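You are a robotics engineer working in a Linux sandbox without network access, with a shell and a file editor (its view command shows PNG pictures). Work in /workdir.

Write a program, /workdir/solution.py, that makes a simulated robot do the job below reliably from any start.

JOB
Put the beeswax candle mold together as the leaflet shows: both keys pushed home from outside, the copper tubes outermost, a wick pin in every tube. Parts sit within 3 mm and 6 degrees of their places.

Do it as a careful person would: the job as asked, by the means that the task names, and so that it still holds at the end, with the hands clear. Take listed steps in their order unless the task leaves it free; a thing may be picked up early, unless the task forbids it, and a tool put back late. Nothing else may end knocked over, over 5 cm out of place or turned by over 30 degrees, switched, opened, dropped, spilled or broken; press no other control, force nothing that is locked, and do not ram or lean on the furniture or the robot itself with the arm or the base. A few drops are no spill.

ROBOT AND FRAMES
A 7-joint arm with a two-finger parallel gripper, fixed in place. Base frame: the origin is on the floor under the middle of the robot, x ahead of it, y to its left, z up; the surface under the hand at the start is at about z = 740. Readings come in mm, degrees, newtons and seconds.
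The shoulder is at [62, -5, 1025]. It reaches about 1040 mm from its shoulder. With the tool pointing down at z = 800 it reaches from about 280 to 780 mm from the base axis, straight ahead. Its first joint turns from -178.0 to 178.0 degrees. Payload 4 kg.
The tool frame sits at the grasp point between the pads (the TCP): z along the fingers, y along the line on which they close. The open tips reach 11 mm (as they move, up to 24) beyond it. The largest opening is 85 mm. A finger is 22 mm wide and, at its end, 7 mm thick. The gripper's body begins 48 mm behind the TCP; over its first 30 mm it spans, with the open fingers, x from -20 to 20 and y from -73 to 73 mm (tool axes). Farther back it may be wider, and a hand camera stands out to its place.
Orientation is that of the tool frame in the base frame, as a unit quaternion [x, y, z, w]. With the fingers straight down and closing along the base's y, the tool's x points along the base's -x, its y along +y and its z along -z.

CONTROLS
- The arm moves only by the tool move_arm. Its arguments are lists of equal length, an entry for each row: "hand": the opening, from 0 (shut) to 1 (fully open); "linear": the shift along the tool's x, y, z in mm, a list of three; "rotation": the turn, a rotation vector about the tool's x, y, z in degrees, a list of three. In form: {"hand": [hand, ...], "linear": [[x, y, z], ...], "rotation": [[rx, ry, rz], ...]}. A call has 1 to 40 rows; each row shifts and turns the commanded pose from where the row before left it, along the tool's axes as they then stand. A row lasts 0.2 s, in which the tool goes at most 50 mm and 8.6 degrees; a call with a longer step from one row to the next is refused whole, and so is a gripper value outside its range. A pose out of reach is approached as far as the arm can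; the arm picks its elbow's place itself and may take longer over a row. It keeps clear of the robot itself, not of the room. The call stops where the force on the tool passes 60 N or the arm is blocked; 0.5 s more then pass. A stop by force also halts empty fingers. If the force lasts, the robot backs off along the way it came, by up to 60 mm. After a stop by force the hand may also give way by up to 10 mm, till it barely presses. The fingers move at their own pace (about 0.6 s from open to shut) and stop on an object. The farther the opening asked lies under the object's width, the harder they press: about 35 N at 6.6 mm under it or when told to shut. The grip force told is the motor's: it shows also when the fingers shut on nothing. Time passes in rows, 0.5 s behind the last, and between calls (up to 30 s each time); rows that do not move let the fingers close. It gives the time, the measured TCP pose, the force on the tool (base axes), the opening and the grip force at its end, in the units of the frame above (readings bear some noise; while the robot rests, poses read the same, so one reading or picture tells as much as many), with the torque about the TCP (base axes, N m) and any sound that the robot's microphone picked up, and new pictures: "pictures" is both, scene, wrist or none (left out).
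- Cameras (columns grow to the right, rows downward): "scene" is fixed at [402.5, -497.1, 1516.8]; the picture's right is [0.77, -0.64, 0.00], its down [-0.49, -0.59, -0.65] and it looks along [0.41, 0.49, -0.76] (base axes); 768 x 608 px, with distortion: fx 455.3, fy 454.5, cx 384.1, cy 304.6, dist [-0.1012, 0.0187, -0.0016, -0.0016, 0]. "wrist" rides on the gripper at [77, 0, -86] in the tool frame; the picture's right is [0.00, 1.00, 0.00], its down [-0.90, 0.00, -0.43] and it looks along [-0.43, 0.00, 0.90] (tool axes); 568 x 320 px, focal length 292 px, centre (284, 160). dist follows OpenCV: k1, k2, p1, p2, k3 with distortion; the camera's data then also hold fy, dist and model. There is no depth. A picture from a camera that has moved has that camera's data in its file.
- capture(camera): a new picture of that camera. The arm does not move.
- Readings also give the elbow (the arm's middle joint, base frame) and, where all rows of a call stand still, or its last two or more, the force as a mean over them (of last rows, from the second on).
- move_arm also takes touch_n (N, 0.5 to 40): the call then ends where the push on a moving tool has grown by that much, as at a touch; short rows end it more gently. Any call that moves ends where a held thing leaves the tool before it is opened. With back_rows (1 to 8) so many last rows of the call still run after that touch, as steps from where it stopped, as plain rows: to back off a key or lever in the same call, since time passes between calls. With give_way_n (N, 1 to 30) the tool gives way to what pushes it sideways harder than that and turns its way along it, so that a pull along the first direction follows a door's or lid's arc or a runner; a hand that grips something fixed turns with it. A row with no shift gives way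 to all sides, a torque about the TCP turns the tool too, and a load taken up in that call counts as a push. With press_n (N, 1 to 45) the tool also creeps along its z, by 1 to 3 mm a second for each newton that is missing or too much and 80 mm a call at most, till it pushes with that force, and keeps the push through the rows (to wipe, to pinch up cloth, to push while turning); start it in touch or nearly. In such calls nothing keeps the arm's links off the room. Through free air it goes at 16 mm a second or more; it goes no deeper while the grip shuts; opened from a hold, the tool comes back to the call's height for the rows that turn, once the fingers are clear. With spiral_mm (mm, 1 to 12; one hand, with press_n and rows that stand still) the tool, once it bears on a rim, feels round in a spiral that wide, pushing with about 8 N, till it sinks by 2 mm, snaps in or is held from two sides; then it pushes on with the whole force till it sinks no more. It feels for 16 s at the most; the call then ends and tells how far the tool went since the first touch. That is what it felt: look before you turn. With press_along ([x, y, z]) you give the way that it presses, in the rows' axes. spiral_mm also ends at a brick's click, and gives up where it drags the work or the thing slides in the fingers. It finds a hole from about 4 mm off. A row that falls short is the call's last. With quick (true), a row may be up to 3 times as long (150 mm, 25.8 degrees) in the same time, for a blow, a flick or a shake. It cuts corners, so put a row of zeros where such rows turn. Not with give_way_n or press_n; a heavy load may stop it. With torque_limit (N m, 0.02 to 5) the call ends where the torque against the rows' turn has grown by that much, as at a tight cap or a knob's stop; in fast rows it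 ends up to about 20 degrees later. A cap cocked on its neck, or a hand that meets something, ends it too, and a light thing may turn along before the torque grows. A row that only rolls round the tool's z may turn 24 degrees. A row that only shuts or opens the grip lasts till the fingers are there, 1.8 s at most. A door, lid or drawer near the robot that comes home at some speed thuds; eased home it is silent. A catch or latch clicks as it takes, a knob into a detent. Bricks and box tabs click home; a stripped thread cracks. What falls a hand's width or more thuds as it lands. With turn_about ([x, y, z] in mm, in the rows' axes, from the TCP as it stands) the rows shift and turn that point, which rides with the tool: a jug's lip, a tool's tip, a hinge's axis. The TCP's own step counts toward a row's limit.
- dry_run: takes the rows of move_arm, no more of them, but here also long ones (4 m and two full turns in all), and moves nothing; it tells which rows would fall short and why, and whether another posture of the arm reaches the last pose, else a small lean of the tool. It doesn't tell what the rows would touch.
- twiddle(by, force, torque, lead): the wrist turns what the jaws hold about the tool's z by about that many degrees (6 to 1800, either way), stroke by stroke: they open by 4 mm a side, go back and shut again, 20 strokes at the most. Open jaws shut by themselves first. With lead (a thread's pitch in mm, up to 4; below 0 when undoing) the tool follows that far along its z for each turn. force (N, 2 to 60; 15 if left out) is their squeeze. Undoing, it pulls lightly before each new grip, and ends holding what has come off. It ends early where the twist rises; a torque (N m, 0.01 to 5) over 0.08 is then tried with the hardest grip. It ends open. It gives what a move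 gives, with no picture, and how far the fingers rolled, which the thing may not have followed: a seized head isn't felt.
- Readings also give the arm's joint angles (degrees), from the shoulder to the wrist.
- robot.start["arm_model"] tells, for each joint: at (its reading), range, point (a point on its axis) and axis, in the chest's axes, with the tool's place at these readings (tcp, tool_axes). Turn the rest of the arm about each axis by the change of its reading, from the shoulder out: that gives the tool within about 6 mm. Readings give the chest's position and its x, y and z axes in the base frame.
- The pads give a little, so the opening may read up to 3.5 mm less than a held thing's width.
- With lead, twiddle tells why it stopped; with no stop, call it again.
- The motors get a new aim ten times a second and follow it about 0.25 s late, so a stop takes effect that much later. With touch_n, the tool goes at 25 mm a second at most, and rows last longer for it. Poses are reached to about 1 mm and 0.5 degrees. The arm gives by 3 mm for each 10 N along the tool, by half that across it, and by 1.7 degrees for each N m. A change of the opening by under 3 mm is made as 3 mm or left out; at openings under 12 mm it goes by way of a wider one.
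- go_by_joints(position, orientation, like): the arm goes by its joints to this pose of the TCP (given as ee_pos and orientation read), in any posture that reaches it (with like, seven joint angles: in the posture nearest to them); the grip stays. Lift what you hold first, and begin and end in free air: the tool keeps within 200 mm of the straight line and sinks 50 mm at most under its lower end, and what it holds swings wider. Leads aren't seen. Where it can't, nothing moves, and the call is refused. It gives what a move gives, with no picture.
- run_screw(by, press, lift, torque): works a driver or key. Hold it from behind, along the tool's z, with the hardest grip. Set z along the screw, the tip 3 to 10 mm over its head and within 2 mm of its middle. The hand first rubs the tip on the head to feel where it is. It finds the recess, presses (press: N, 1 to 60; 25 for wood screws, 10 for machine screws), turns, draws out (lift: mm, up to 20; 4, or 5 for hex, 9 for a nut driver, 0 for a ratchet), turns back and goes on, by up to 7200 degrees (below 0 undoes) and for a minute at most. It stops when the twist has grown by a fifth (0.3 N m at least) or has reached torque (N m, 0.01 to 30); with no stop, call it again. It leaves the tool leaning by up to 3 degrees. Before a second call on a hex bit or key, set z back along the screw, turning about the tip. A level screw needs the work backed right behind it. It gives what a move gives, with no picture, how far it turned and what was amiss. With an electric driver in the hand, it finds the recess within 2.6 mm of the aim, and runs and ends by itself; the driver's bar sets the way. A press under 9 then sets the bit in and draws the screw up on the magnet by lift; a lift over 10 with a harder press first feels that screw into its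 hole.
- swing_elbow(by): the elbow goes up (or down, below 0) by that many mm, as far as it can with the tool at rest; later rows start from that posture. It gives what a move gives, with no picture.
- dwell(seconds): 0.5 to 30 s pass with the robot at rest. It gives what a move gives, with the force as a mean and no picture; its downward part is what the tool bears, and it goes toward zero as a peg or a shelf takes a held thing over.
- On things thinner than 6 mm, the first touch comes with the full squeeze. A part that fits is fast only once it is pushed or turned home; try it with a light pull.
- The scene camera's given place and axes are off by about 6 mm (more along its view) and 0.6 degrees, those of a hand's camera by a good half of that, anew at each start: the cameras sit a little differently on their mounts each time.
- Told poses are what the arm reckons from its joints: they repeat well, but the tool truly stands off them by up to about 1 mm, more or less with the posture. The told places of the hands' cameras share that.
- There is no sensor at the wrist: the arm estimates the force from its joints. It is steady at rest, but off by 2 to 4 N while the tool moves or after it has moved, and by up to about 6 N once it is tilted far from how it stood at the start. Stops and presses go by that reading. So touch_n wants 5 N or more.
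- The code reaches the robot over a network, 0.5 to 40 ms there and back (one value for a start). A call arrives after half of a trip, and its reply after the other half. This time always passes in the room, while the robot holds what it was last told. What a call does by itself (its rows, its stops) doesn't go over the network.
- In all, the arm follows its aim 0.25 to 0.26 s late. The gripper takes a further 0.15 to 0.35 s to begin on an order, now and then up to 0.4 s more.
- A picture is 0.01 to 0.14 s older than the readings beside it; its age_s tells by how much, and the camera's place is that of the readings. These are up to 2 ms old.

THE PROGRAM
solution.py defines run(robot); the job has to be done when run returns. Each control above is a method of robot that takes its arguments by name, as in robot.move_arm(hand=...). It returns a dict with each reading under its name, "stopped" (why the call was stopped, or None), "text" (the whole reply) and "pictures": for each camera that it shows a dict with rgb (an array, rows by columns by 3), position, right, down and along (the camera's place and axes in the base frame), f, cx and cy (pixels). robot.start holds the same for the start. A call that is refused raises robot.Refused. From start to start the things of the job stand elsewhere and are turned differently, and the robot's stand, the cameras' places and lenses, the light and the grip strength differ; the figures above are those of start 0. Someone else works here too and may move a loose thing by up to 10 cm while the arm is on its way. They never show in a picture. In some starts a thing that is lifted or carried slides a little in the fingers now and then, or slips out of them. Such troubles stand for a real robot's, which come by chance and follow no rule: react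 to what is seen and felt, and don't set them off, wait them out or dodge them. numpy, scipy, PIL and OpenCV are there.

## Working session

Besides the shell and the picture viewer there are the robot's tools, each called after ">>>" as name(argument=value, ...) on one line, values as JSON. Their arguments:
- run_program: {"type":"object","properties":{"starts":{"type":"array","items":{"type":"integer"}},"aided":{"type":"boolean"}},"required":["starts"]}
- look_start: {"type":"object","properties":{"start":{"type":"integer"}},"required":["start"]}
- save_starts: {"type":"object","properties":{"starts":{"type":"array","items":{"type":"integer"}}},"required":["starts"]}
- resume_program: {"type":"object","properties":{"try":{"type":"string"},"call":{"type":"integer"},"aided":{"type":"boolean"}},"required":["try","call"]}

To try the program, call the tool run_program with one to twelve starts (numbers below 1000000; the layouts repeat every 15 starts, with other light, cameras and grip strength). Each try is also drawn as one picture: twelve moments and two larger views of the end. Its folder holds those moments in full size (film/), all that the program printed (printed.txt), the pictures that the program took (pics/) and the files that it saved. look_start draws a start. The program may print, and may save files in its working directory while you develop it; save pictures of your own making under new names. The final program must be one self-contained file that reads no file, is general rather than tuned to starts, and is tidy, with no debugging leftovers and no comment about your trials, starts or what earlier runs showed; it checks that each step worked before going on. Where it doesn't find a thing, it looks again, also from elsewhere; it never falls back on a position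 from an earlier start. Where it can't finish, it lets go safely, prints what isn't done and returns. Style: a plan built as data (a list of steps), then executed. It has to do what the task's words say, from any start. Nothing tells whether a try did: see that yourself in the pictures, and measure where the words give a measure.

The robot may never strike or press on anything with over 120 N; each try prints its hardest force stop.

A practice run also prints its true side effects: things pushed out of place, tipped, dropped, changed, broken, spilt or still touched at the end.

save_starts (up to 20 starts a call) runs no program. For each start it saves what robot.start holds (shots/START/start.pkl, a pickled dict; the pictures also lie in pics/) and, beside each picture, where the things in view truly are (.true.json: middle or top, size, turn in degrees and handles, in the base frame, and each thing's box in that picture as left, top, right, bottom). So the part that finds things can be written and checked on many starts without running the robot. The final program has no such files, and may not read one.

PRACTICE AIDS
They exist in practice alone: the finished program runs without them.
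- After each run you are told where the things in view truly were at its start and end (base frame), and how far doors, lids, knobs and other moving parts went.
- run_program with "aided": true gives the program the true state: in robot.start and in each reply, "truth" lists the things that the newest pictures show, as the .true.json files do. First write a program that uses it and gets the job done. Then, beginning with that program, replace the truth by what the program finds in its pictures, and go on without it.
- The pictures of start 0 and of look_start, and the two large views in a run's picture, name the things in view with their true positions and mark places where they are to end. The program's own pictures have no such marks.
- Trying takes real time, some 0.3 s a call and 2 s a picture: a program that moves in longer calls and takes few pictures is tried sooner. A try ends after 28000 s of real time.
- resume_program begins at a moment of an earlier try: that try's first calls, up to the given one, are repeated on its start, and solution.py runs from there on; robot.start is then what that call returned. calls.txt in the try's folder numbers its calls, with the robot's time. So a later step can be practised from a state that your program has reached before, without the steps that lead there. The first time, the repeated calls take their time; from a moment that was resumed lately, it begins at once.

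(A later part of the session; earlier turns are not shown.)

```bash
cd /workdir; cat src/00_head.py src/10_geometry.py src/20_parts.py
```

```text
"""Puts the candle mold together: strip, ends, top, keys, tubes, wick pins.

The hand camera finds the parts by fitting their known shapes to its pictures. Each step of PLAN looks at
its part, picks a grasp that suits both the part and its place, measures the part in the fingers, sets it
in under a force guard and checks the outcome in a new picture. Lengths are in mm, angles in degrees.
"""
import itertools
from dataclasses import dataclass
from functools import cached_property, lru_cache

import cv2
import numpy as np
from scipy.ndimage import maximum_filter
from scipy.spatial import ConvexHull, KDTree
from scipy.spatial.transform import Rotation


class Trouble(Exception):
    """Something did not go as meant; the step is tried afresh."""


# ---------------------------------------------------------------- poses

X, Y, Z = np.eye(3)
FAR = 1e4


def unit(v):
    v = np.asarray(v, float)
    return v / np.maximum(np.linalg.norm(v, axis=-1, keepdims=True), 1e-12)


def turn(axis, degrees):
    """Rotation matrix about an axis."""
    return Rotation.from_rotvec(unit(axis) * np.radians(degrees)).as_matrix()


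def rotvec(R):
    return Rotation.from_matrix(R).as_rotvec(degrees=True)


def pose(p=(0, 0, 0), R=np.eye(3)):
    T = np.eye(4)
    T[:3, :3], T[:3, 3] = R, p
    return T


def spin(axis, degrees):
    return pose(R=turn(axis, degrees))


def flat(x, y, z, yaw):
    """Pose of a thing that stands level."""
    return pose((x, y, z), turn(Z, yaw))


def inv(T):
    return pose(-T[:3, :3].T @ T[:3, 3], T[:3, :3].T)


def apply(T, points):
    return np.asarray(points) @ T[:3, :3].T + T[:3, 3]


def shifted(T, by):
    return pose(T[:3, 3] + by, T[:3, :3])


def nudged(T, d):
    """T shifted by d[:3] (mm) and turned about its own origin by d[3:] (radians), in the outer axes."""
    return pose(T[:3, 3] + d[:3], Rotation.from_rotvec(d[3:]).as_matrix() @ T[:3, :3])


def difference(A, B):
    """The nudge that takes B to A."""
    return np.r_[A[:3, 3] - B[:3, 3], np.radians(rotvec(A[:3, :3] @ B[:3, :3].T))]


def heading(v):
    return np.degrees(np.arctan2(v[1], v[0]))


def angle(a, b):
    return np.degrees(np.arccos(np.clip(np.vecdot(unit(a), unit(b)), -1, 1)))


def wrap(degrees):
    return (degrees + 180) % 360 - 180


def align(a, b):
    """The smallest rotation that takes direction a to direction b."""
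    axis = np.cross(a, b)
    if np.linalg.norm(axis) < 1e-9:
        axis = np.cross(a, X if abs(unit(a)[0]) < 0.9 else Y)
    return turn(axis, angle(a, b))


# ---------------------------------------------------------------- shapes

def box(x, y, z):
    """Corners of a box; each argument is a range, or a full size about zero."""
    spans = [(-s / 2, s / 2) if np.isscalar(s) else s for s in (x, y, z)]
    return np.array(list(itertools.product(*spans)), float)


def ring(radius, z, x=0.0, y=0.0, sides=20):
    a = np.arange(sides) * 2 * np.pi / sides
    return np.column_stack([x + radius * np.cos(a), y + radius * np.sin(a), np.full(sides, float(z))])


def lathe(*profile):
    """Corners of a convex turned body from (radius, z) pairs."""
    return np.vstack([ring(r, z) for r, z in profile])


def rectangle(dx, dy, z, x=0.0, y=0.0):
    return np.array([(x + a * dx / 2, y + b * dy / 2, z) for a, b in ((-1, -1), (1, -1), (1, 1), (-1, 1))], float)


class Solid:
    """A convex body: its corners, its faces as planes, and its edges."""

    def __init__(self, corners):
        hull = ConvexHull(corners)
        self.corners = hull.points[hull.vertices]
        planes = hull.equations[np.unique(hull.equations.round(4) + 0.0, axis=0, return_index=True)[1]]
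        self.normals, self.offsets = planes[:, :3], planes[:, 3]
        self.centre = (self.corners.min(0) + self.corners.max(0)) / 2
        self.radius = np.linalg.norm(self.corners - self.centre, axis=1).max()
        self.facets = [(hull.points[s], e[:3]) for s, e in zip(hull.simplices, hull.equations)]
        self.edges = []
        for i, (simplex, neighbours) in enumerate(zip(hull.simplices, hull.neighbors)):
            for k, j in enumerate(neighbours):
                n1, n2 = hull.equations[i, :3], hull.equations[j, :3]
                if j > i and n1 @ n2 < 0.9999:
                    self.edges.append((*hull.points[np.delete(simplex, k)], n1, n2))

    def distance(self, points):
        """Signed distance, understated beside edges and corners."""
        return (points @ self.normals.T + self.offsets).max(-1)

    def hides(self, points, eye):
        """Which of the points lie behind this body as seen from the eye."""
        at_point = points @ self.normals.T + self.offsets + 0.25
        at_eye = self.normals @ eye + self.offsets + 0.25
        with np.errstate(divide="ignore", invalid="ignore"):
            cut = at_point / (at_point - at_eye)
        enter = np.where(at_point > 0, np.where(at_eye > 0, 2.0, cut), 0.0).max(1)
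        leave = np.where((at_eye > 0) & (at_point <= 0), cut, 1.0).min(1)
        return enter < leave


class Shape:
    """Convex pieces, each with a material, and the rims of their holes (corners, normal of the face)."""

    def __init__(self, pieces, rims=(), step=4.0):
        self.solids = [Solid(corners) for _, corners in pieces]
        self.materials = [material for material, _ in pieces]
        self.corners = np.vstack([s.corners for s in self.solids])
        self.radius = np.linalg.norm(self.corners, axis=1).max()
        self.rims = [(np.asarray(corners, float), np.asarray(normal, float)) for corners, normal in rims]
        self.step = step

    def distance(self, points):
        return np.min([s.distance(points) for s in self.solids], axis=0)

    def lowest(self, T):
        return apply(T, self.corners)[:, 2].min()

    @cached_property
    def outline(self):
        """Points along all edges: place, tangent, the normals on both sides, and whether it is a crease."""
        rows = []
        edges = [(e, s) for s in self.solids for e in s.edges]
        edges += [((a, b, n, n), None) for c, n in self.rims for a, b in zip(c, np.roll(c, -1, 0))]
        for (a, b, n1, n2), solid in edges:
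            count = max(1, int(np.linalg.norm(b - a) / self.step))
            points = a + np.outer((np.arange(count) + 0.5) / count, b - a)
            others = [s for s in self.solids if s is not solid]
            covered = np.zeros(count, int)
            if solid is not None and others:
                probes = points + 0.3 * unit([n1 + n2, n1 - n2, n2 - n1])[:, None]
                covered = (np.min([s.distance(probes) for s in others], axis=0) < 0).sum(0)
            crease = solid is None or n1 @ n2 < 0.8
            rows += [np.r_[p, unit(b - a), n1, n2, crease] for p in points[covered == 0]]
            for p in points[(covered == 2) & crease]:
                buried = min(s.distance(p + 0.3 * unit(n1 - n2)) for s in others) < 0
                side, floor = (n2, -n1) if buried else (n1, -n2)
                rows.append(np.r_[p, unit(b - a), side, floor, True])
        rows = np.array(rows)
        return rows[:, :3], rows[:, 3:6], rows[:, 6:9], rows[:, 9:12], rows[:, 12] > 0

    @cached_property
    def skin(self):
        """Points spread evenly over the surface, just under it: place, normal and material."""
        facets = [(c, n, m) for s, m in zip(self.solids, self.materials) for c, n in s.facets]
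        corners, normals, materials = (np.array(column) for column in zip(*facets))
        area = np.linalg.norm(np.cross(corners[:, 1] - corners[:, 0], corners[:, 2] - corners[:, 0]), axis=1)
        random = np.random.default_rng(0)
        i = random.choice(len(area), 600, p=area / area.sum())
        points = np.einsum("ij,ijk->ik", random.dirichlet(np.ones(3), len(i)), corners[i])
        keep = self.distance(points + 0.3 * normals[i]) > 0
        for rim, _ in self.rims:
            keep &= ((points < rim.min(0) - 0.5) | (points > rim.max(0) + 0.5)).any(1)
        return (points - 0.8 * normals[i])[keep], normals[i][keep], materials[i][keep]

    @cached_property
    def cloud(self):
        """Points all over the surface, about one and a half steps apart, with the corners."""
        points = []
        for corners, _ in (facet for solid in self.solids for facet in solid.facets):
            count = int(np.linalg.norm(corners - np.roll(corners, 1, 0), axis=1).max() / self.step) + 1
            i, j = np.triu_indices(count + 1)
            points.append(np.column_stack([i, j - i, count - j]) @ corners / count)
        points = np.vstack(points)
        thinned = np.unique(np.floor(points / (1.5 * self.step)), axis=0, return_index=True)[1]
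        return np.vstack([self.corners, points[thinned]]).astype(np.float32)


# ---------------------------------------------------------------- the things of the job

TABLE = 740.0
TALLEST = 145.0
FLOORS = [TABLE + height for height in (4, 24, 50, 114)]
END_X = 118.0
TUBE_X = (np.arange(6) - 2.5) * 32.0
RACK_HOLES = [(x, y) for x in (-105.0, -40.0) for y in (-70.0, 0.0, 70.0)]
PIN_HOLES = [(x, y) for x in (40.0, 105.0) for y in (-70.0, 0.0, 70.0)]
SOCKETS = [(-5.0, -72.0), (95.0, -72.0)]
RACK_PLACES = {"pewter": [pose((x, y, 62)) for x, y in RACK_HOLES], "copper": [pose((x, y, 62)) for x, y in RACK_HOLES],
               "pin": [pose((x, y, 63.5)) for x, y in PIN_HOLES]}
TRAY_HEIGHT = 8.0
RACK_HEIGHT = 43.6


def tube_shape(metal):
    return Shape([(metal, lathe((14.2, 54), (14.2, 40))), (metal, lathe((11.1, 40), (9.35, -38), (3.55, -54)))],
                 [(ring(10.1, 54), Z)], step=3.0)


def pin_shape():
    fin = np.vstack([box(17, 2.4, (26, 30.5)), rectangle(6, 2.4, 19)])
    cross = [("brass", c @ turn(Z, a)) for a in (0, 90) for c in (box(26, 2.4, (30.5, 33)), fin)]
    return Shape([("red", lathe((5.6, 55.5), (7.4, 52.3), (7.4, 33))),
                  ("brass", np.vstack([ring(1.55, z, sides=6) for z in (-55.5, 30.5)]))] + cross, step=2.5)


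def end_shape():
    hole = np.array([(0, -5.7, 38.4), (0, 5.7, 38.4), (0, 5.7, 51.1), (0, -5.7, 51.1)])
    return Shape([("wood", box(14, 56, (-49.5, 25))),
                  ("wood", np.vstack([box(14, 36, (25, 62.5)), rectangle(9, 28, 67)])),
                  ("wood", np.vstack([box(14, 36, (-63, -49.5)), rectangle(9, 30, -67)]))],
                 [(hole + 7 * s * X, s * X) for s in (-1, 1)], step=3.0)


SHAPES = {
    "base": Shape([("wood", box(290, 90, 24))],
                  [(rectangle(197.8, 31.7, 12), Z)] + [(rectangle(15.2, 37.2, 12, s * END_X), Z) for s in (-1, 1)]),
    "strip": Shape([("rubber", box(196, 30, 20))], [(ring(9.7, 10, x), Z) for x in TUBE_X]),
    "end": end_shape(),
    "top": Shape([("wood", box(290, 56, 14))],
                 [(c, s * Z) for s in (-1, 1) for c in [ring(11.8, 7 * s, x) for x in TUBE_X]
                  + [rectangle(15.4, 37.4, 7 * s, x) for x in (-END_X, END_X)]]),
    "key": Shape([("cream", box((3, 24), 18, (-10, 9.6))),
                  ("cream", np.vstack([box((-18, 3), 10.3, (-10, 1.1)), box((-24, -23), 6, (-8, -1))]))], step=2.0),
    "pewter": tube_shape("pewter"),
    "copper": tube_shape("copper"),
    "pin": pin_shape(),
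    "tray": Shape([("slate", box(299.5, 209.5, (0, TRAY_HEIGHT)))]
                  + [("pine", box(60, 38, (8, 26)) + (x, y, 0)) for x, y in SOCKETS]
                  + [("pine", box(8, 60, (8, 16.5)) + (x, 67, 0)) for x in (-96, 96)], step=6.0),
    "rack": Shape([("slate", box(279.5, 209.5, (0, TRAY_HEIGHT))),
                   ("pine", box((-130, -15), 190, (8, RACK_HEIGHT))), ("pine", box((20, 125), 190, (8, 58)))],
                  [(ring(11.3, RACK_HEIGHT, x, y, 12), Z) for x, y in RACK_HOLES], step=6.0),
    "leaflet": Shape([("white", box((0, 3), 410, (0, 298)) @ turn(Y, 30).T + (-94, 0, 1.5)),
                      ("white", box(188, 410, (0, 2)))], step=10.0),
    "pan": Shape([("laundry", np.vstack([ring(radius, z, x, y, 12) for radius, z in ((32, 0), (35, 74))
                                         for x, y, _ in rectangle(160, 220, 0)]))], step=10.0),
}

# The ways each thing can rest, as turns from upright; things that stay where they are only stand level.
UPRIGHT = np.eye(3)
STANCES = {"strip": [UPRIGHT, turn(X, 90)], "top": [UPRIGHT], "end": [UPRIGHT, turn(Y, 90)],
           "key": [UPRIGHT, turn(X, 90), turn(X, -90), turn(Y, -16) @ turn(X, 180), turn(Y, 90)],
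           "pewter": [UPRIGHT, turn(Y, 25), turn(Y, 86.5), turn(Y, 180)], "pin": [UPRIGHT, turn(Y, 85) @ turn(Z, 45)]}
STANCES["copper"] = STANCES["pewter"]
ROUND = ("pewter", "copper", "pin")
INVENTORY = {"base": 1, "leaflet": 1, "pan": 1, "rack": 1, "top": 1, "end": 2, "strip": 1, "tray": 1,
             "pin": 6, "pewter": 4, "copper": 2, "key": 2}
LARGE = list(INVENTORY)[:8]
SCENERY = ("leaflet", "pan")
CARRIERS = ("rack", "tray")
HALF_TURN = [np.eye(4), spin(Z, 180)]
SYMMETRY = {"base": HALF_TURN, "strip": HALF_TURN, "top": HALF_TURN, "end": HALF_TURN, "pan": HALF_TURN,
            "pin": [spin(Z, a) for a in range(0, 360, 90)]}

# Poses in which a thing looks much the same, and which a search therefore tries as well.
LOOKALIKES = {"strip": [pose((x, 0, 0)) for x in (-32, 32)], "top": [pose((x, 0, 0)) for x in (-32, 32)],
              "pewter": [spin(Y, 173)], "copper": [spin(Y, 173)], "key": [spin(X, a) for a in (90, 180, 270)]}

# Ranges of red over green, blue over green and brightness, as logarithms and relative to the table's.
COLOURS = {"table": ((-0.04, 0.07), (-0.25, 0.08), (-0.5, 0.3)), "pine": ((-0.03, 0.25), (-1.8, -0.07), (-1.3, 0.2)),
           "cream": ((-0.16, 0.1), (-0.6, 0.27), (-1.0, 0.5)), "wood": ((0.27, 0.95), (-1.6, 0.2), (-2.4, -0.2)),
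           "copper": ((0.2, 0.95), (-2.2, 0.1), (-2.4, 0.2)), "red": ((0.8, 2.0), (-1.6, 0.6), (-1.5, 0.0)),
           "pewter": ((-0.55, -0.05), (0.1, 0.85), (-1.55, 0.4)), "slate": ((-0.55, 0.05), (0.2, 0.9), (-2.4, -0.45)),
           "rubber": ((-0.06, 0.45), (0.1, 0.9), (-2.7, -1.35)), "white": ((-0.4, -0.06), (0.17, 0.7), (-0.8, 0.5)),
           "laundry": ((-1.8, -0.05), (-0.4, 0.7), (-1.6, 0.5))}


def apart(kind, poses, T):
    """How far any corner of a thing at each of these poses is from where T puts it, symmetry allowed for."""
    corners = SHAPES[kind].corners
    marks = box(*np.column_stack([corners.min(0), corners.max(0)])) * ((0, 0, 1) if kind in ROUND else 1)
    placed = marks @ poses[..., :3, :3].mT + poses[..., None, :3, 3]
    return np.min([np.linalg.norm(placed - apply(T @ S, marks), axis=-1).max(-1)
                   for S in SYMMETRY.get(kind, [np.eye(4)])], axis=0)


@dataclass(eq=False)
class Thing:
    kind: str
    pose: np.ndarray
    place: np.ndarray = None  # its pose relative to the base, once it belongs to the mold
    astray: bool = False  # it has fallen, and lies only somewhere near its pose

    @property
    def shape(self):
        return SHAPES[self.kind]

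    @property
    def body(self):
        return self.shape, self.pose


# ---------------------------------------------------------------- the hand

def tip_reach(width):
    """How far the finger tips stand beyond the TCP at this opening."""
    return np.sqrt(57.15 ** 2 - (width / 2 - 4.9) ** 2) - 32.6


@lru_cache(maxsize=None)
def finger_shape(width):
    """Both fingers in the tool frame at an opening in whole mm."""
    def link(half, *outline):
        return np.array([(x, y, z) for x in (-half, half) for y, z in outline], float)

    y, z = width / 2, tip_reach(width)
    elbow = 54 + 0.2 * width
    finger = [link(11, (y, z - 38), (y, z - 3), (y + 7, z - 3), (y + 7, z - 38)),
              link(8, (y, z - 3), (y, z), (y + 7, z), (y + 7, z - 3)),
              link(8, (y + 7, z - 42), (y + 7, z - 6.5), (y + 13.5, z - 6.5), (y + 13.5, z - 42)),
              link(14, (y + 1, z - 38), (y + 15, z - 38), (y + 32, z - 46), (y + 32, z - 58), (y + 1, z - 54)),
              link(14, (y + 19, z - 52), (y + 32, z - 48), (elbow + 2, -64), (elbow, -88), (30, -92)),
              link(20, (y + 1, z - 42), (y + 14, z - 42), (22, -80), (5, -80))]
    return Shape([("hand", c * (1, s, 1)) for c in finger for s in (-1, 1)])


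WRIST = Shape([("hand", c) for c in (
    box(40, 84, (-80, -52)), lathe((42, -76), (44, -140)), lathe((48, -140), (50, -360)),
    box((66, 106), 40, (-122, -86)), box((40, 100), 96, (-200, -122)), box((-76, -40), 44, (-140, -88)))], step=8.0)
```

```bash
cd /workdir; cat src/30_view.py src/35_find.py
```

```text
# ---------------------------------------------------------------- pictures

def way(vectors, count):
    """Sorts lines in a picture by their direction into so many classes."""
    return np.rint(np.arctan2(vectors[:, 1], vectors[:, 0]) * count / np.pi).astype(int) % count


class View:
    """A picture of the hand camera. `mount` is a one-item list with the camera's true place on its told one."""

    def __init__(self, picture, tool, width, mount):
        self.rgb, self.f = picture["rgb"], picture["f"]
        self.centre = np.array([picture["cx"], picture["cy"]]) - 0.5
        if "dist" in picture:
            lens = np.array([[self.f, 0, self.centre[0]], [0, picture["fy"], self.centre[1]], Z])
            self.rgb = cv2.undistort(self.rgb, lens, np.array(picture["dist"]), None, lens * (1, self.f / lens[1, 1], 1))
        axes = np.column_stack([picture[k] for k in ("right", "down", "along")])
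        self.told = pose(picture["position"], Rotation.from_matrix(axes).as_matrix())
        self.size = np.array(self.rgb.shape[1::-1])
        self.tool, self.width, self.mount = tool, width, mount
        self.patches, self.maps = {}, {}

    @property
    def camera(self):
        return self.told @ self.mount[0]

    def project(self, points):
        """Pixel and depth of points given in the base frame."""
        q = apply(inv(self.camera), points)
        return q[..., :2] / np.maximum(q[..., 2:], 1.0) * self.f + self.centre, q[..., 2]

    def may_show(self, centres, radius):
        pixels, depth = self.project(centres)
        slack = 0.7 * radius * self.f / np.maximum(depth, 1)[..., None]
        return (depth > 20) & (np.abs(pixels - self.centre) < self.size / 2 + slack).all(-1)

    def rays(self, pixels):
        return np.insert((pixels - self.centre) / self.f, 2, 1.0, axis=-1) @ self.camera[:3, :3].T

    def at_height(self, pixels, z):
        rays, eye = self.rays(pixels), self.camera[:3, 3]
        return eye + rays * (z - eye[2]) / np.minimum(rays[..., 2:], -1e-3)

    @cached_property
    def lab(self):
        lab = cv2.cvtColor(self.rgb.astype(np.float32) / 255, cv2.COLOR_RGB2Lab)
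        return cv2.GaussianBlur(lab * np.float32([1, 0.7, 0.7]), (0, 0), 0.6)

    @cached_property
    def tones(self):
        """Each pixel's two colour ratios and its brightness, as logarithms and relative to the table's."""
        r, g, b = np.moveaxis(np.log(cv2.GaussianBlur(self.rgb.astype(np.float32), (0, 0), 0.8) + 6), -1, 0)
        tones, table = np.stack([r - g, b - g, (r + g) / 2], -1), np.float32([0.23, -0.41, 5.1])
        for spread in ((0.11, 0.15, 0.45), (0.05, 0.08, 0.3)):
            like = tones[::2, ::2][(np.abs(tones[::2, ::2] - table) < spread).all(-1)]
            table = np.median(like, axis=0) if len(like) > 500 else table
        return tones - table

    def colour(self, material):
        """How well each pixel's colour suits the material, from 0 to 1."""
        if material not in self.maps:
            low, high = np.float32(COLOURS[material]).T
            inside = np.minimum(self.tones - low, high - self.tones) / np.float32([0.04, 0.1, 0.2])
            self.maps[material] = np.clip(inside.min(-1) + 0.5, 0, 1)
            if material == "cream":
                paleness, table = self.tones[..., 2] - 3 * self.tones[..., 0], self.colour("table")
                around = cv2.blur(paleness * table, (121, 121)) / (cv2.blur(table, (121, 121)) + 0.1)
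                self.maps[material] *= np.clip((paleness - around) / 0.18, 0.4, 1)
        return self.maps[material]

    @cached_property
    def strokes(self):
        """For each of eight directions, how near each pixel is to an edge that runs that way, from 0 to 255."""
        dy, dx = np.gradient(self.lab, axis=(0, 1))
        across = [np.linalg.norm(dy * np.float32(np.cos(a)) - dx * np.float32(np.sin(a)), axis=2)
                  for a in np.arange(8) * np.pi / 8]
        lines = [np.clip((across[k] - across[k - 4] - 0.6) / 2, 0, 1) for k in range(8)]
        return np.uint8(255 * np.minimum([2.2 * cv2.GaussianBlur(line, (0, 0), 3) for line in lines], 1))

    def patch(self, solid, T):
        """The window of the picture that a convex body covers, and its depth there."""
        pixels, depth = self.project(apply(T, solid.corners))
        low, high = np.clip([pixels.min(0) - 1, pixels.max(0) + 2], 0, self.size).astype(int)
        if depth.max() < 1 or (high <= low).any():
            return None
        rays = self.rays(np.stack(np.meshgrid(np.arange(low[0], high[0]), np.arange(low[1], high[1])), -1))
        slope = np.tensordot((solid.normals @ T[:3, :3].T).astype(np.float32), rays.astype(np.float32), (1, 2))
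        gap = solid.normals @ apply(inv(T), self.camera[:3, 3]) + solid.offsets
        with np.errstate(divide="ignore", invalid="ignore"):
            cut = -gap.astype(np.float32)[:, None, None] / slope
        enter, leave = np.where(slope < 0, cut, 0).max(0), np.where(slope > 0, cut, FAR).min(0)
        return np.s_[low[1]:high[1], low[0]:high[0]], np.where(enter < leave, enter, FAR)

    def render(self, bodies):
        """Depth picture of (shape, pose) pairs."""
        depth = np.full(self.rgb.shape[:2], FAR, np.float32)
        for shape, T in bodies:
            key = (id(shape), (inv(self.camera) @ T).round(3).tobytes())
            if key not in self.patches:
                self.patches[key] = [p for p in (self.patch(s, T) for s in shape.solids) if p]
            for window, patch in self.patches[key]:
                np.minimum(depth[window], patch, out=depth[window])
        return depth

    def cover(self, bodies, load=None):
        """Depth from which on the bodies, the fingers and their load hide what lies behind, with a margin."""
        hand = [(finger_shape(round(self.width)), self.tool)] + ([(load[0], self.tool @ load[1])] if load else [])
        depth = np.minimum(cv2.erode(self.render(hand), np.ones((11, 11))), cv2.erode(self.render(bodies), np.ones((3, 3))) + 4)
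        depth[:3], depth[-3:], depth[:, :3], depth[:, -3:] = 0, 0, 0, 0
        return depth

    def clear_of(self, bodies, margin):
        """Which pixels are more than a margin away from these bodies."""
        return cv2.erode(self.render(bodies), np.ones((2 * margin + 1,) * 2)) == FAR

    def seen(self, points, cover):
        """Which points are in plain view, and their pixels."""
        pixels, depth = self.project(points)
        whole = np.clip(np.rint(pixels), 0, self.size - 1).astype(int)
        return (depth > 20) & (depth < cover[whole[..., 1], whole[..., 0]]), pixels, whole

    def edges(self, shape, T, cover):
        """The shape's visible edge points: in the base frame, as pixels, and the edges' normals in the picture."""
        points, tangents, n1, n2, crease = shape.outline
        eye = apply(inv(T), self.camera[:3, 3])
        towards = unit(eye - points)
        a, b = (towards * n1).sum(1), (towards * n2).sum(1)
        i = np.flatnonzero(((a > 0) != (b > 0)) | (crease & (a > 0.1) & (b > 0.1)))
        i = i[self.seen(apply(T, points[i]), cover)[0]]
        for solid in shape.solids:
            i = i[~solid.hides(points[i], eye)]
        world = apply(T, points[i])
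        pixels = self.project(world)[0]
        along = self.project(apply(T, points[i] + 0.1 * tangents[i]))[0] - pixels
        return world, pixels, unit(along)[:, ::-1] * (1, -1)

    def nearest_edge(self, pixels, normals, reach):
        """Along each normal, the distance to the likeliest edge within reach (pixels) and its contrast."""
        steps = np.arange(-reach - 1, reach + 1.01, 0.5)
        profile = 0
        for side in (-1, 0, 1):
            grid = pixels[:, None] + steps[:, None] * normals[:, None] + side * normals[:, None, ::-1] * (1, -1)
            profile = profile + cv2.remap(self.lab, grid.astype(np.float32), None, cv2.INTER_CUBIC,
                                          borderMode=cv2.BORDER_REPLICATE) / 3
        slope = np.linalg.norm(profile[:, 2:] - profile[:, :-2], axis=2)
        before, here, after, steps = slope[:, :-2], slope[:, 1:-1], slope[:, 2:], steps[2:-2]
        merit = (here >= before) * (here > after) * np.minimum(here, 8) * np.exp(-(steps / reach) ** 2)
        best = np.arange(len(pixels)), merit.argmax(1)
        shift = (before - after)[best] / np.minimum((before - 2 * here + after)[best], -1e-6)
        return steps[best[1]] + 0.25 * np.clip(shift, -2, 2), here[best] * (merit[best] > 0)

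    def misfit(self, shape, T, cover, reach):
        """For each visible edge point: its place, its distance from the picture's edge (pixels), how that
        shrinks as the point moves, the contrast of that edge, and which of four ways it runs."""
        world, pixels, normals = self.edges(shape, T, cover)
        if not len(world):
            return world, np.zeros(0), world, np.zeros(0), np.zeros(0, int)
        offset, contrast = self.nearest_edge(pixels, normals, reach)
        q = apply(inv(self.camera), world)
        slope = np.column_stack([normals, -(normals * q[:, :2]).sum(1) / q[:, 2]]) * self.f / q[:, 2:]
        return world, offset, slope @ self.camera[:3, :3].T, contrast, way(normals, 4)


# ---------------------------------------------------------------- finding and fitting
# A "look" is a view together with its cover: the depth from which on other things hide what lies behind.

def stiffness(shift, tilt, axes=np.eye(3)):
    """How firmly a pose is believed, from its likely errors along (mm) and about (degrees) the axes."""
    spread = np.r_[np.broadcast_to(shift, 3), np.radians(np.broadcast_to(tilt, 3))]
    frame = np.kron(np.eye(2), axes)
    return frame @ np.diag(spread ** -2.0) @ frame.T


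LEVEL = stiffness((20, 20, 0.5), (0.1, 0.1, 10))
LOOSE = stiffness(8, 12)
SURE = {"pin": 0.4}


def fit(T, members, belief, reaches=(4, 3, 2, 1.5, 1.5), mount=None):
    """Moves a rigid group from T till its edges lie on those of the pictures. Each member is a shape, its pose
    in the group and its looks. With `mount`, the camera's place on the hand is corrected too."""
    expected = T
    for reach in reaches:
        normal, pull = np.zeros((12, 12)), np.zeros(12)
        normal[:6, :6], normal[6:, 6:] = belief, stiffness(4, 0.4) if mount else stiffness(1e-4, 1e-4)
        pull[:6] = belief @ difference(expected, T)
        if mount:
            pull[6:] = normal[6:, 6:] @ difference(np.eye(4), mount[0])
        for shape, place, looks in members:
            for view, cover in looks:
                points, offset, slope, contrast, _ = view.misfit(shape, T @ place, cover, reach)
                axes, eye = view.camera[:3, :3], view.camera[:3, 3]
                rates = np.hstack([slope, np.cross(points - T[:3, 3], slope),
                                   -slope @ axes, -np.cross(points - eye, slope) @ axes])
                weight = np.clip((contrast - 0.8) / 4, 0, 1) / (1 + (4 * offset / reach) ** 2)
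                normal += rates.T @ (rates * weight[:, None])
                pull += rates.T @ (weight * offset)
        change = np.linalg.solve(normal, pull)
        T = nudged(T, change[:6])
        if mount:
            mount[0] = nudged(mount[0], change[6:])
    return T


def colour_votes(shape, poses, view, cover):
    """For each pose, how many skin points show their own colour in the view, and how many are to be seen."""
    points, normals, materials = shape.skin
    votes = np.zeros((2, len(poses)))
    for material in sorted(set(materials) & set(COLOURS)):
        own = np.flatnonzero(materials == material)[:60]
        world = points[own] @ poses[:, :3, :3].mT + poses[:, None, :3, 3]
        facing = ((view.camera[:3, 3] - world) * (normals[own] @ poses[:, :3, :3].mT)).sum(-1) > 0
        seen, _, whole = view.seen(world, cover)
        votes += [(view.colour(material)[whole[..., 1], whole[..., 0]] * (seen & facing)).sum(1), (seen & facing).sum(1)]
    return votes


def edge_votes(agreement, seen, groups, count):
    """As colour_votes, for edges: sums in groups of four ways to a pose, so that short edges count too."""
    total, number = (np.bincount(groups, w, 4 * count).reshape(count, 4) for w in (agreement * seen, seen))
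    return np.array([(total / np.sqrt(number + 3)).sum(1), (number / np.sqrt(number + 3)).sum(1)])


def likeness(shape, poses, looks):
    """A quick measure of how well each of many poses explains the pictures."""
    points, tangents, n1, n2, crease = (column[::1 + len(shape.outline[0]) // 300] for column in shape.outline)
    colours, edges = np.zeros((2, 2, len(poses)))
    world, ahead = (p @ poses[:, :3, :3].mT + poses[:, None, :3, 3] for p in (points, points + tangents))
    for view, cover in looks:
        shown = view.may_show(poses[:, :3, 3], shape.radius)
        colours[:, shown] += colour_votes(shape, poses[shown], view, cover)
        eyes = np.einsum("ni,nij->nj", view.camera[:3, 3] - poses[:, :3, 3], poses[:, :3, :3])
        a, b = (eyes @ n.T > (points * n).sum(1) for n in (n1, n2))
        k, i = np.nonzero(((a != b) | (crease & a & b)) & shown[:, None])
        seen, pixels, whole = view.seen(world[k, i], cover)
        ways = way(view.project(ahead[k, i])[0] - pixels, 8)
        edges += edge_votes(view.strokes[ways, whole[:, 1], whole[:, 0]] / 255, seen, 4 * k + ways // 2, len(poses))
    return edges[0] / (edges[1] + 5) * (0.2 + colours[0] / (colours[1] + 5))


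def quality(shape, T, looks):
    """How well the pictures bear out the shape at this pose, from 0 to 1."""
    colours, edges = np.zeros((2, 2, 1))
    for view, cover in looks:
        colours += colour_votes(shape, T[None], view, cover)
        _, offset, _, contrast, ways = view.misfit(shape, T, cover, 2)
        edges += edge_votes(np.clip((contrast - 0.7) / 2, 0, 1) * np.exp(-(offset / 1.2) ** 2), np.ones(len(ways)), ways, 1)
    return (edges[0] / (edges[1] + 3) * np.minimum(1, 0.1 + 1.5 * colours[0] / (colours[1] + 1))).item()


def colour_map(material, points, looks):
    """How well the pictures agree on the material at each of these points; 0.3 where none shows it."""
    votes = np.zeros((2,) + points.shape[:-1], np.float32)
    for view, cover in looks:
        seen, _, whole = view.seen(points, cover)
        votes += [seen * view.colour(material)[whole[..., 1], whole[..., 0]], seen]
    return (votes[0] + 0.1) / (votes[1] + 0.33)


def grid(low, high, cell):
    axes = [np.arange(a, b, cell) for a, b in zip(low[:2], high[:2])]
    return np.stack(np.meshgrid(*axes, [0.0], indexing="ij"), -1)[:, :, 0]


def guesses(kind, looks, area, floor):
    """Resting poses within an area (a Solid) at which the pictures show the thing's colours."""
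    shape = SHAPES[kind]
    cell = float(np.clip(shape.radius / 18, 3.5, 8))
    border = int(shape.radius / cell) + 4
    ground = grid(area.corners.min(0) - border * cell, area.corners.max(0) + border * cell, cell)
    centres = ground[border:-border, border:-border]
    outside = area.distance(centres + floor * Z) > 0
    layer = lru_cache(maxsize=None)(lambda material, z: colour_map(material, ground + z * Z, looks))

    def correlate(points, materials):
        total = np.zeros(outside.shape, np.float32)
        for (x, y, z), material in zip(points, materials):
            i, j = round(x / cell) + border, round(y / cell) + border
            total += layer(material, 10 * round(z / 10))[i:i + total.shape[0], j:j + total.shape[1]]
        return total / len(points)

    found = []
    points, normals, materials = shape.skin
    shown = sorted(set(materials) & set(COLOURS))
    for stance in STANCES.get(kind, [UPRIGHT]):
        height = floor - (shape.corners @ stance[2]).min()
        own = np.concatenate([np.flatnonzero((normals @ stance[2] > -0.1) & (materials == m))[:60 // len(shown)]
                              for m in shown])
        body = points[own] @ stance.T + height * Z
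        halo = body + unit(body * (1, 1, 0) / (np.ptp(body, axis=0) + 1) ** 2) * np.ptp(body, axis=0)[:2].min()
        halo = np.clip(halo, body.min(0) - (9, 9, 0), body.max(0) + (9, 9, 0))
        is_round = kind in ROUND and abs(stance[2, 2]) > 0.99
        yaws = np.arange(0, 1 if is_round else 360, np.degrees(1.6 * cell / np.linalg.norm(body[:, :2], axis=1).max()))
        scores = np.array([correlate(body @ R.T, materials[own]) - 0.4 * correlate(halo[::2] @ R.T, materials[own[::2]]) - outside
                           for R in (turn(Z, yaw) for yaw in yaws)])
        peaks = np.argwhere((scores > 0.2) & (scores >= maximum_filter(scores, 3, mode="wrap")))
        found += [pose(centres[i, j] + height * Z, turn(Z, yaws[k]) @ stance)
                  for k, i, j in peaks[np.argsort(-scores[tuple(peaks.T)])[:400]]]
    return found


def best_apart(kind, scores, poses, count):
    """The best poses, without those that nearly repeat a better one."""
    poses, kept = np.array(poses).reshape(-1, 4, 4)[np.argsort(-np.array(scores))], []
    while len(poses) and len(kept) < count:
        kept.append(poses[0])
        poses = poses[apart(kind, poses, poses[0]) > 8]
    return kept


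def buried(shape, poses, bodies):
    """For each pose, the share of the shape that would be inside other bodies."""
    points = shape.skin[0][:40] @ poses[..., :3, :3].mT + poses[..., None, :3, 3]
    inside = np.zeros(points.shape[:-1], bool)
    for other, T in bodies:
        near = np.linalg.norm(points - T[:3, 3], axis=-1) < other.radius
        inside[near] |= other.distance(apply(inv(T), points[near])) < -1
    return inside.mean(-1)


def clash(kind, T, others):
    """Whether a thing at T would take the room of one of its kind at any of the other poses."""
    shape = SHAPES[kind]
    return any(apart(kind, T, U) < 20 or buried(shape, T, [(shape, U)]) > 0.05 for U in others)


def stirred(kind, poses, copies, random):
    """The poses, and copies of them that are shifted and turned a little at random."""
    corners, free = SHAPES[kind].corners, kind in STANCES
    lever = np.array([np.linalg.norm(np.cross(corners, axis), axis=1).max() for axis in (X, Y, Z)])
    poses = np.repeat(np.reshape(poses, (-1, 4, 4)), copies, axis=0)
    steps = random.normal(size=(len(poses), 6)) * random.uniform(0.2, 1.3, (len(poses), 1))
    steps[::copies] = 0
    shifts = steps[:, :3] * (3 + 0.05 * free * np.ptp(corners, axis=0))
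    poses[:, :3, 3] += np.einsum("nij,nj->ni", poses[:, :3, :3], shifts) * (1, 1, 0.7 * free)
    turns = steps[:, 3:] * np.minimum(5 / lever, 0.17) * (free, free, 1)
    poses[:, :3, :3] = poses[:, :3, :3] @ Rotation.from_rotvec(turns).as_matrix()
    return poses


def search(kind, looks, bodies, area, floors, count, hints=()):
    """Up to `count` things of a kind among known bodies, as pairs of quality and pose, best first."""
    shape, random = SHAPES[kind], np.random.default_rng(0)
    belief = stiffness((8, 8, 3), 10) if kind in STANCES else LEVEL
    queue = np.array([T for floor in floors for T in guesses(kind, looks, area, floor)]).reshape(-1, 4, 4)
    queue = queue[buried(shape, queue, bodies) < 0.5]
    queue = best_apart(kind, likeness(shape, queue, looks), queue, 300)
    tried, found = [], []

    def consider(poses):
        for T in poses:
            near = [look for look in looks if look[0].may_show(T[:3, 3], shape.radius)]
            T = fit(T, [(shape, np.eye(4), near)], belief, (6, 5, 4, 3, 2, 1.5))
            if shape.lowest(T) > TABLE - 6 and buried(shape, T, bodies) < 0.5:
                tried.append((quality(shape, T, near), T))
        found.clear()
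        for score, T in sorted(tried, key=lambda pair: -pair[0]):
            if score > 0.25 and len(found) < count and not clash(kind, T, [U for _, U in found]):
                found.append((score, T))

    consider(hints)
    for _ in range(2 + count):
        batch, queue = queue[:12], queue[12:]
        for _ in range(3):
            batch = stirred(kind, batch, 20, random)
            batch = batch[likeness(shape, batch, looks).reshape(-1, 20).argmax(1) + np.arange(0, len(batch), 20)]
        consider([*batch, *stirred(kind, [T for score, T in found if score < 0.78], 4, random)])
        sure = [T for score, T in found if score > SURE.get(kind, 0.66)]
        if len(sure) == count:
            break
        queue = [T for T in queue if not clash(kind, T, sure)]
    consider([T @ other for _, T in found for other in LOOKALIKES.get(kind, [])])
    return found


def table_top(looks, height):
    """The table's outline, a little widened, as a tall Solid."""
    ground = grid((200, -800), (1050, 900), 10) + height * Z
    wood = cv2.morphologyEx(np.uint8(colour_map("table", ground, looks) > 0.6), cv2.MORPH_OPEN, np.ones((3, 3)))
    return Solid((ground[wood > 0][:, None] + box(30, 30, 600)).reshape(-1, 3))
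```

```bash
cd /workdir; cat src/40_arm.py src/50_plan.py src/55_grasp.py
```

```text
# ---------------------------------------------------------------- the arm

DOWN = np.diag([1.0, -1.0, -1.0])
FULL_WIDTH = 85.0


def pointing(z, yaw):
    """Tool orientation with the fingers along z, leant there from straight down with the tool's x at this yaw."""
    return align(-Z, z) @ turn(Z, yaw) @ DOWN


class Kinematics:
    """Judges tool poses by the arm's posture with its elbow straight up."""

    def __init__(self, start):
        model = start["arm_model"]
        chest = pose(start["chest position"], np.array(start["chest axes"]).T)
        points = apply(chest, model["point"] + [model["tcp"]])
        self.shoulder = np.r_[points[0, :2], points[1, 2]]
        self.upper, self.fore, self.hand = np.linalg.norm(points[[3, 5, 7]] - points[[1, 3, 5]], axis=1)
        self.limits = np.array(model["range"])[[3, 5, 6], 1]

    def elbow(self, T):
        """The wrist's spare reach, and the upper arm and the forearm as vectors."""
        to_wrist = T[..., :3, 3] - self.hand * T[..., :3, 2] - self.shoulder
        far, out = np.linalg.norm(to_wrist, axis=-1, keepdims=True), unit(to_wrist)
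        spare = self.upper + self.fore - far[..., 0]
        far = np.clip(far, self.upper - self.fore + 1, self.upper + self.fore - 1)
        along = (far ** 2 + self.upper ** 2 - self.fore ** 2) / (2 * far)
        upper = along * out + np.sqrt(self.upper ** 2 - along ** 2) * unit(Z - out[..., 2:] * out)
        return spare, upper, far * out - upper

    def posture(self, T):
        """The wrist's spare reach, and the angles of the elbow, the wrist's bend and the wrist's roll."""
        spare, upper, forearm = self.elbow(T)
        hinge = np.cross(T[..., :3, 2], forearm)
        roll = heading([np.vecdot(hinge, T[..., :3, 1]), -np.vecdot(hinge, T[..., :3, 0])])
        return spare, angle(upper, forearm), angle(forearm, T[..., :3, 2]), roll

    def room(self, T):
        """How far the pose is from the nearest limit, counting a degree as a mm; below zero it is out of reach."""
        spare, elbow, bend, roll = self.posture(T)
        return np.min([spare - 8, bend - 14, self.limits[0] - 6 - elbow, self.limits[1] - 6 - bend,
                       self.limits[2] - 3 - np.abs(roll)], axis=0)

    def yaw(self, T):
        """The tool's yaw, counted so that it runs on smoothly over the wrist's whole roll."""
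        level = align(T[:3, 2], -Z) @ T[:3, 0]
        about = heading(T[:3, 3] - self.shoulder) + self.posture(T)[3]
        return about + wrap(heading(level) - about)

    def line(self, A, B, step=40.0):
        """Poses from just after A to B, a row apart, that never roll the wrist through its stop."""
        a, b = self.yaw(A), self.yaw(B)
        turning = abs(b - a) + angle(A[:3, 2], B[:3, 2])
        count = int(max(np.linalg.norm(B[:3, 3] - A[:3, 3]) / step, turning / 7.5)) + 1
        return [pose(A[:3, 3] + u * (B[:3, 3] - A[:3, 3]),
                     pointing((1 - u) * A[:3, 2] + u * B[:3, 2], a + u * (b - a)))
                for u in np.arange(1, count + 1) / count]


class Arm:
    """Moves the tool through poses given in the base frame."""

    def __init__(self, robot):
        self.robot = robot
        self.kinematics = Kinematics(robot.start)
        self.read(robot.start)
        self.aim = self.tool
        self.opening = min(self.width, FULL_WIDTH)

    def read(self, reply):
        self.reply = reply
        self.tool = pose(reply["ee_pos"], Rotation.from_quat(reply["orientation"]).as_matrix())
        self.width = reply["width"]
        self.force = np.array(reply["contact_force"])

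    def follow(self, poses, settle=0, picture=False, **options):
        """One row for each pose, then some at rest. Returns why the arm stopped early, or None."""
        poses = list(poses)
        poses += [poses[-1] if poses else self.aim] * settle
        while poses:
            batch, poses = poses[:40], poses[40:]
            rows = [inv(a) @ b for a, b in zip([self.aim] + batch, batch)]
            self.read(self.robot.move_arm(
                hand=[float(self.opening / FULL_WIDTH)] * len(rows),
                linear=[r[:3, 3].tolist() for r in rows], rotation=[rotvec(r[:3, :3]).tolist() for r in rows],
                pictures="wrist" if picture and not poses else "none", **options))
            error = difference(self.tool, batch[-1])
            if self.reply["stopped"] or np.linalg.norm(error[:3]) > 6:
                self.aim = self.tool
                return self.reply["stopped"] or "fell short"
            self.aim = nudged(batch[-1], error * (0.5 if settle else 0.0))
        return None

    def move(self, *targets, step=40.0, **options):
        poses = []
        for a, b in zip((self.aim,) + targets, targets):
            poses += self.kinematics.line(a, b, step)
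        return self.follow(poses, **options)

    def grip(self, opening):
        self.opening = float(np.clip(opening, 0, FULL_WIDTH))
        self.follow([self.aim])

    def raise_elbow(self):
        """Swings the elbow back up where it has drifted down to one side."""
        sag = (self.kinematics.shoulder + self.kinematics.elbow(self.tool)[1])[2] - self.reply["elbow"][2]
        if sag > 40:
            self.read(self.robot.swing_elbow(by=float(sag)))
            self.aim = self.tool

    def unwind(self, T):
        """Goes to a high, free pose by the joints, into the posture with the elbow up."""
        like = [float(heading(T[:3, 3])), 20.0, 0.0, 85.0, 0.0, 60.0, float(self.kinematics.posture(T)[3])]
        self.read(self.robot.go_by_joints(position=T[:3, 3].tolist(), like=like,
                                          orientation=Rotation.from_matrix(T[:3, :3]).as_quat().tolist()))
        self.aim = self.tool


# ---------------------------------------------------------------- planning

FREE = 25.0


def clearance(shape, poses, bodies, table):
    """For each pose, the shape's distance from the bodies and the table, up to FREE."""
    poses = np.float32(poses).reshape(-1, 4, 4)
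    points = poses[:, :3, :3] @ shape.cloud.T + poses[:, :3, 3:]
    lows, highs = points.min(2), points.max(2)
    gaps = np.minimum(lows[:, 2] - table, FREE)
    for other, T in bodies:
        corners = apply(T, other.corners)
        low, high = corners.min(0) - FREE, corners.max(0) + FREE
        for k in np.flatnonzero(((lows < high) & (highs > low)).all(1)):
            near = points[k].T[((points[k].T > low) & (points[k].T < high)).all(1)]
            gaps[k] = other.distance(apply(inv(T), near)).min(initial=gaps[k])
    return gaps


class Planner:
    """Finds poses and ways for the hand among the things on the table."""

    def __init__(self, kinematics, things, table):
        self.kinematics, self.things, self.table = kinematics, things, table

    def bodies(self, *without):
        return [thing.body for thing in self.things if thing not in without]

    def gap(self, poses, width, bodies, load=None):
        """For each tool pose, the room round the hand and its load (a shape and its pose in the hand)."""
        gaps = [clearance(finger_shape(round(width)), poses, bodies, self.table),
                clearance(WRIST, poses, bodies, self.table) - 5]
        if load:
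            gaps.append(clearance(load[0], np.array(poses) @ load[1], bodies, self.table))
        return np.min(gaps, axis=0)

    def within_reach(self, T):
        """The pose, or else the nearest one in reach that lies level with it toward or away from the robot."""
        outward = unit((T[:3, 3] - self.kinematics.shoulder) * (1, 1, 0))
        tries = (shifted(T, outward * sign * by) for by in range(0, 200, 10) for sign in (-1, 1))
        return next((U for U in tries if self.kinematics.room(U) > 0), T)

    def route(self, A, B, width, bodies, load=None):
        """The waypoints of the lowest clear way from A to B."""
        def raised(T, height):
            return self.within_reach(shifted(T, (height - T[2, 3]) * Z)) if height > T[2, 3] + 1 else T

        middle = (A[:3, 3] + B[:3, 3]) / 2
        hub = pose(np.r_[500 * unit(middle[:2]), 1060], pointing(-Z, (self.kinematics.yaw(A) + self.kinematics.yaw(B)) / 2))
        heights = np.arange(min(A[2, 3], B[2, 3]), max(A[2, 3], B[2, 3], 1100) + 30, 30)
        ways = [[raised(A, h), raised(B, h), B] for h in heights]
        ways += [[raised(A, h), hub, raised(B, h), B] for h in heights[::2]]
        needed = min(15, self.gap([A, B], width, bodies, load).min() - 1.5)
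        best = (-np.inf, None)
        for way_points in ways:
            poses = [T for a, b in zip([A] + way_points, way_points) for T in self.kinematics.line(a, b, 16)]
            far = np.array([min(np.linalg.norm((T - end)[:3, 3]) for end in (A, B)) for T in poses])
            spare = min(self.kinematics.room(np.array(poses)).min() / 4 + 1.5,
                        (self.gap(poses, width, bodies, load) - np.minimum(needed + far / 4, 18)).min())
            if spare >= 0:
                return way_points
            best = max(best, (spare, way_points), key=lambda pair: pair[0])
        if best[0] < -10:
            raise Trouble("no clear way for the hand")
        return best[1]

    def free_spots(self, thing, table_top):
        """Points on the table that are well in reach and far from the other things and from the edge, best first."""
        points = grid((300, -500), (760, 700), 20).reshape(-1, 3) + self.table * Z
        taken = KDTree(np.vstack([apply(T, shape.cloud)[:, :2] for shape, T in self.bodies(thing)]))
        room = np.minimum(taken.query(points[:, :2])[0], -table_top.distance(points) - 25)
        merit = np.minimum(room, thing.shape.radius + 50) - np.abs(np.linalg.norm(points[:, :2], axis=1) - 530) / 6
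        spots = []
        for point in points[np.argsort(-merit)]:
            if len(spots) < 3 and all(np.linalg.norm(point - spot) > 90 for spot in spots):
                spots.append(point)
        return spots

    def viewpoint(self, points, distance, like, view, bodies, load=None, seen_from=(), side=None):
        """A tool pose near `like` whose camera shows the points well, and from elsewhere than those eyes did.
        `view` is any picture taken with the hand as it is now; `side` is a wished direction toward the camera."""
        centre, camera = points.mean(0), inv(view.tool) @ view.camera
        cover = view.cover([], load)
        sight = camera[:3, :3] @ unit([0, -0.14, 1])
        directions = [Z] + [turn(Z, a) @ turn(Y, lean) @ Z for lean in (18, 36) for a in range(0, 360, 45)]
        options = []
        for direction in directions:
            eye = centre + distance * direction
            open_to = np.ones(len(points), bool)
            for shape, T in bodies:
                if np.linalg.norm(np.cross(T[:3, 3] - centre, direction)) < shape.radius + np.ptp(points, axis=0).max():
                    for solid in shape.solids:
                        open_to &= ~solid.hides(apply(inv(T), points), apply(inv(T), eye))
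            cost = sum(max(0, 40 - angle(direction, other - centre)) / 40 for other in seen_from)
            cost += 0 if side is None else angle(direction, side) / 25
            for yaw in heading(like[:3, 0]) + np.arange(0, 360, 30):
                R = pointing(-Z, yaw)
                R = align(R @ sight, -direction) @ R
                T = pose(eye - R @ camera[:3, 3], R)
                if angle(R[:, 2], -Z) < 52 and self.kinematics.room(T) > 10:
                    shown = (view.seen(apply(view.tool @ inv(T), points), cover)[0] & open_to).mean()
                    turning = abs(self.kinematics.yaw(T) - self.kinematics.yaw(like)) + angle(R[:, 2], like[:3, 2])
                    options.append((cost - 3 * shown + turning / 250, T))
        for _, T in sorted(options, key=lambda option: option[0]):
            if self.gap([T], view.width, bodies, load)[0] > 17:
                return T
        if distance > 450:
            raise Trouble("no place to look from")
        return self.viewpoint(points, distance + 50, like, view, bodies, load, seen_from, side)


# ---------------------------------------------------------------- grasps

@dataclass(eq=False)
class Pinch:
    """Where the pads can close on a part: about a point, along an axis, with the tips so far beyond it."""
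    centre: tuple
    axis: np.ndarray
    width: float
    depths: tuple
    cost: float = 0.0


TUBE_PINCHES = [Pinch((0, 0, 47), Y, 28.4, (5, 8, 2, -1)), Pinch((0, 0, 24), Y, 21.5, (5, 2), 1.0),
                Pinch((0, 0, 0), Y, 20.4, (5, 2), 1.0), Pinch((0, 0, -26), Y, 19.2, (4, 1), 1.2)]
PINCHES = {
    "strip": [Pinch((x, 0, 4), Y, 30, (4, 7), abs(x) / 50) for x in (0, -32, 32)],
    "end": [Pinch((0, 0, 48), X, 14, (14, 6)), Pinch((0, 0, 48), Y, 36, (14, 6, 2, -1), 0.3),
            Pinch((0, 0, 0), Y, 56, (4,), 1.0)],
    "top": [Pinch((x, 0, 0), Y, 56, (8, 5, 2, -1), abs(x) / 25) for x in (0, -20, 20, -40, 40, -80, 80)],
    "key": [Pinch((16.5, 0, 0), Y, 18, (7, 4, 1)), Pinch((20, 0, 0), Y, 18, (7, 4, 1), 0.5),
            Pinch((14, 0, 0), Z, 19.6, (6, 3), 0.5), Pinch((0, 0, -4.5), X, 48, (4, 0), 1.0)],
    "pewter": TUBE_PINCHES, "copper": TUBE_PINCHES,
    "pin": [Pinch((0, 0, 45), turn(Z, a) @ Y, 14.8, (9, 5, 2), abs(a) / 200) for a in (0, -22.5, 22.5, 45)],
}
MARGINS = (10.0, 6.0, 3.5)
APPROACH = 45.0
STEEPEST = 80.0


@lru_cache(maxsize=None)
def holds(kind):
    """All ways in which the hand fits round a part: the cost, the pinch, and the tool's pose in the part's frame."""
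    found, body = [], [(SHAPES[kind], np.eye(4))]
    for pinch in PINCHES[kind]:
        first = -Z if pinch.axis @ Z == 0 else X
        for y, pitch, (rank, depth) in itertools.product((pinch.axis, -pinch.axis), range(0, 360, 15), enumerate(pinch.depths)):
            z = turn(y, pitch) @ first
            tool = pose(pinch.centre - z * (tip_reach(pinch.width) - depth), np.column_stack([np.cross(y, z), y, z]))
            if min(clearance(shape, tool, body, -FAR)[0] for shape in (finger_shape(round(pinch.width + 4)), WRIST)) > 1:
                end_on = kind in ROUND and angle(tool[:3, :3] @ (-77, 0, 103), -Z) < 25
                found.append((pinch.cost + 0.25 * rank + 0.8 * end_on, pinch, tool))
    return found


def equivalents(kind, T):
    """The turns of a part at T about its own origin that change nothing."""
    if kind not in ("pewter", "copper"):
        return SYMMETRY.get(kind, [np.eye(4)])
    level = heading(T[2, :2]) if T[2, 2] < 0.99 else 0.0
    return [spin(Z, level + a) for a in range(0, 360, 15)]


def backward(tool):
    """The way in which the hand comes and goes: as nearly upward as the pads allow."""
    return unit(Z - tool[2, 1] * tool[:3, 1])


@dataclass(eq=False)
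class Place:
    """Where a part is to go: its pose on a carrier (or on the table), the start of its last straight way there
    in its own axes, and by how much it may be let go early on that way."""
    carrier: Thing
    local: np.ndarray
    entry: np.ndarray
    early: float = 0.0

    @property
    def pose(self):
        return self.carrier.pose @ self.local if self.carrier else self.local

    @property
    def way(self):
        return self.pose[:3, :3] @ self.entry


@dataclass(eq=False)
class Dock:
    """The hand at one end of a move: the part's equivalent turn there, the opening, and how early it lets go."""
    cost: float
    twist: np.ndarray
    opening: float
    early: float


@dataclass(eq=False)
class Grasp:
    cost: float
    pinch: Pinch
    hold: np.ndarray
    take: Dock
    place: Place


def resting(T):
    """The place from which a part that lies at T is lifted."""
    return Place(None, T, 60 * T[2, :3])


class Berth:
    """Judges the ways in which the hand can be at a place with a part, among the other things."""

    def __init__(self, planner, thing, place, least=1.2):
        self.planner, self.kind, self.place, self.least = planner, thing.kind, place, least
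        self.bodies = planner.bodies(thing)
        self.twists = np.array(equivalents(thing.kind, place.pose))
        self.options, self.docks = {}, {}

    def ranked(self, tool):
        """The part's equivalent turns that put the tool in reach and not too aslant, cheapest first."""
        key, kinematics = tool.tobytes(), self.planner.kinematics
        if key not in self.options:
            poses = self.place.pose @ self.twists @ tool
            cost = (np.degrees(np.arccos(np.clip(-poses[:, 2, 2], -1, 1))) / 30) ** 2 + (poses[:, 2, 1] / 0.3) ** 2
            room = kinematics.room(poses)
            cost += np.maximum(0, 30 - room) / 40 + np.abs(kinematics.posture(poses)[3]) / 400
            good = (room > 0) & (-poses[:, 2, 2] > np.cos(np.radians(STEEPEST)))
            self.options[key] = [(cost[i], self.twists[i]) for i in np.argsort(cost) if good[i]]
        return self.options[key]

    def dock(self, tool, width):
        """The cheapest of those turns that leaves room for the hand, both holding and open, or None."""
        key, gap, way = tool.tobytes(), self.planner.gap, self.place.way
        if key in self.docks:
            return self.docks[key]
        best = None
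        for (cost, twist), short in itertools.product(self.ranked(tool), sorted({0, self.place.early / 2, self.place.early})):
            cost += 0.06 * short
            if best and cost >= best.cost:
                continue
            T = shifted(self.place.pose @ twist @ tool, unit(way) * short)
            holding = [shifted(T, way * share) for share in (0.3, 0.6, 1)]
            leaving = [shifted(T, backward(T) * by) for by in (0, 10, 25, APPROACH)]
            shut = gap([T], width, self.bodies)[0]
            if shut < self.least or self.planner.kinematics.room(np.array([holding[-1], leaving[-1]])).min() < 0:
                continue
            shut = min(shut, gap(holding, width, self.bodies).min())
            for rank, margin in enumerate(MARGINS):
                opening = min(width + 2 * margin, FULL_WIDTH)
                spare = min(shut, gap(leaving, opening, self.bodies).min())
                total = cost + 0.25 * rank + 0.12 * max(0, 4 - spare)
                if spare >= self.least and (not best or total < best.cost):
                    best = Dock(total, twist, opening, short)
                if spare >= min(shut, 4):
                    break
        self.docks[key] = best
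        return best


def best_grasp(source, goal=None):
    """The best way to take a part from one berth and to set it down in another, or None."""
    ends, best = [source, goal] if goal else [source], None
    options = [(cost + sum(end.ranked(tool)[0][0] for end in ends), cost, pinch, tool)
               for cost, pinch, tool in holds(source.kind) if all(end.ranked(tool) for end in ends)]
    for bound, cost, pinch, tool in sorted(options, key=lambda option: option[0]):
        if best and bound >= best.cost:
            break
        if all(end.dock(tool, pinch.width) for end in ends):
            docks = [end.dock(tool, pinch.width) for end in ends]
            cost += sum(dock.cost for dock in docks)
            if not best or cost < best.cost:
                best = Grasp(cost, pinch, inv(tool), docks[0], goal and goal.place)
    return best
```

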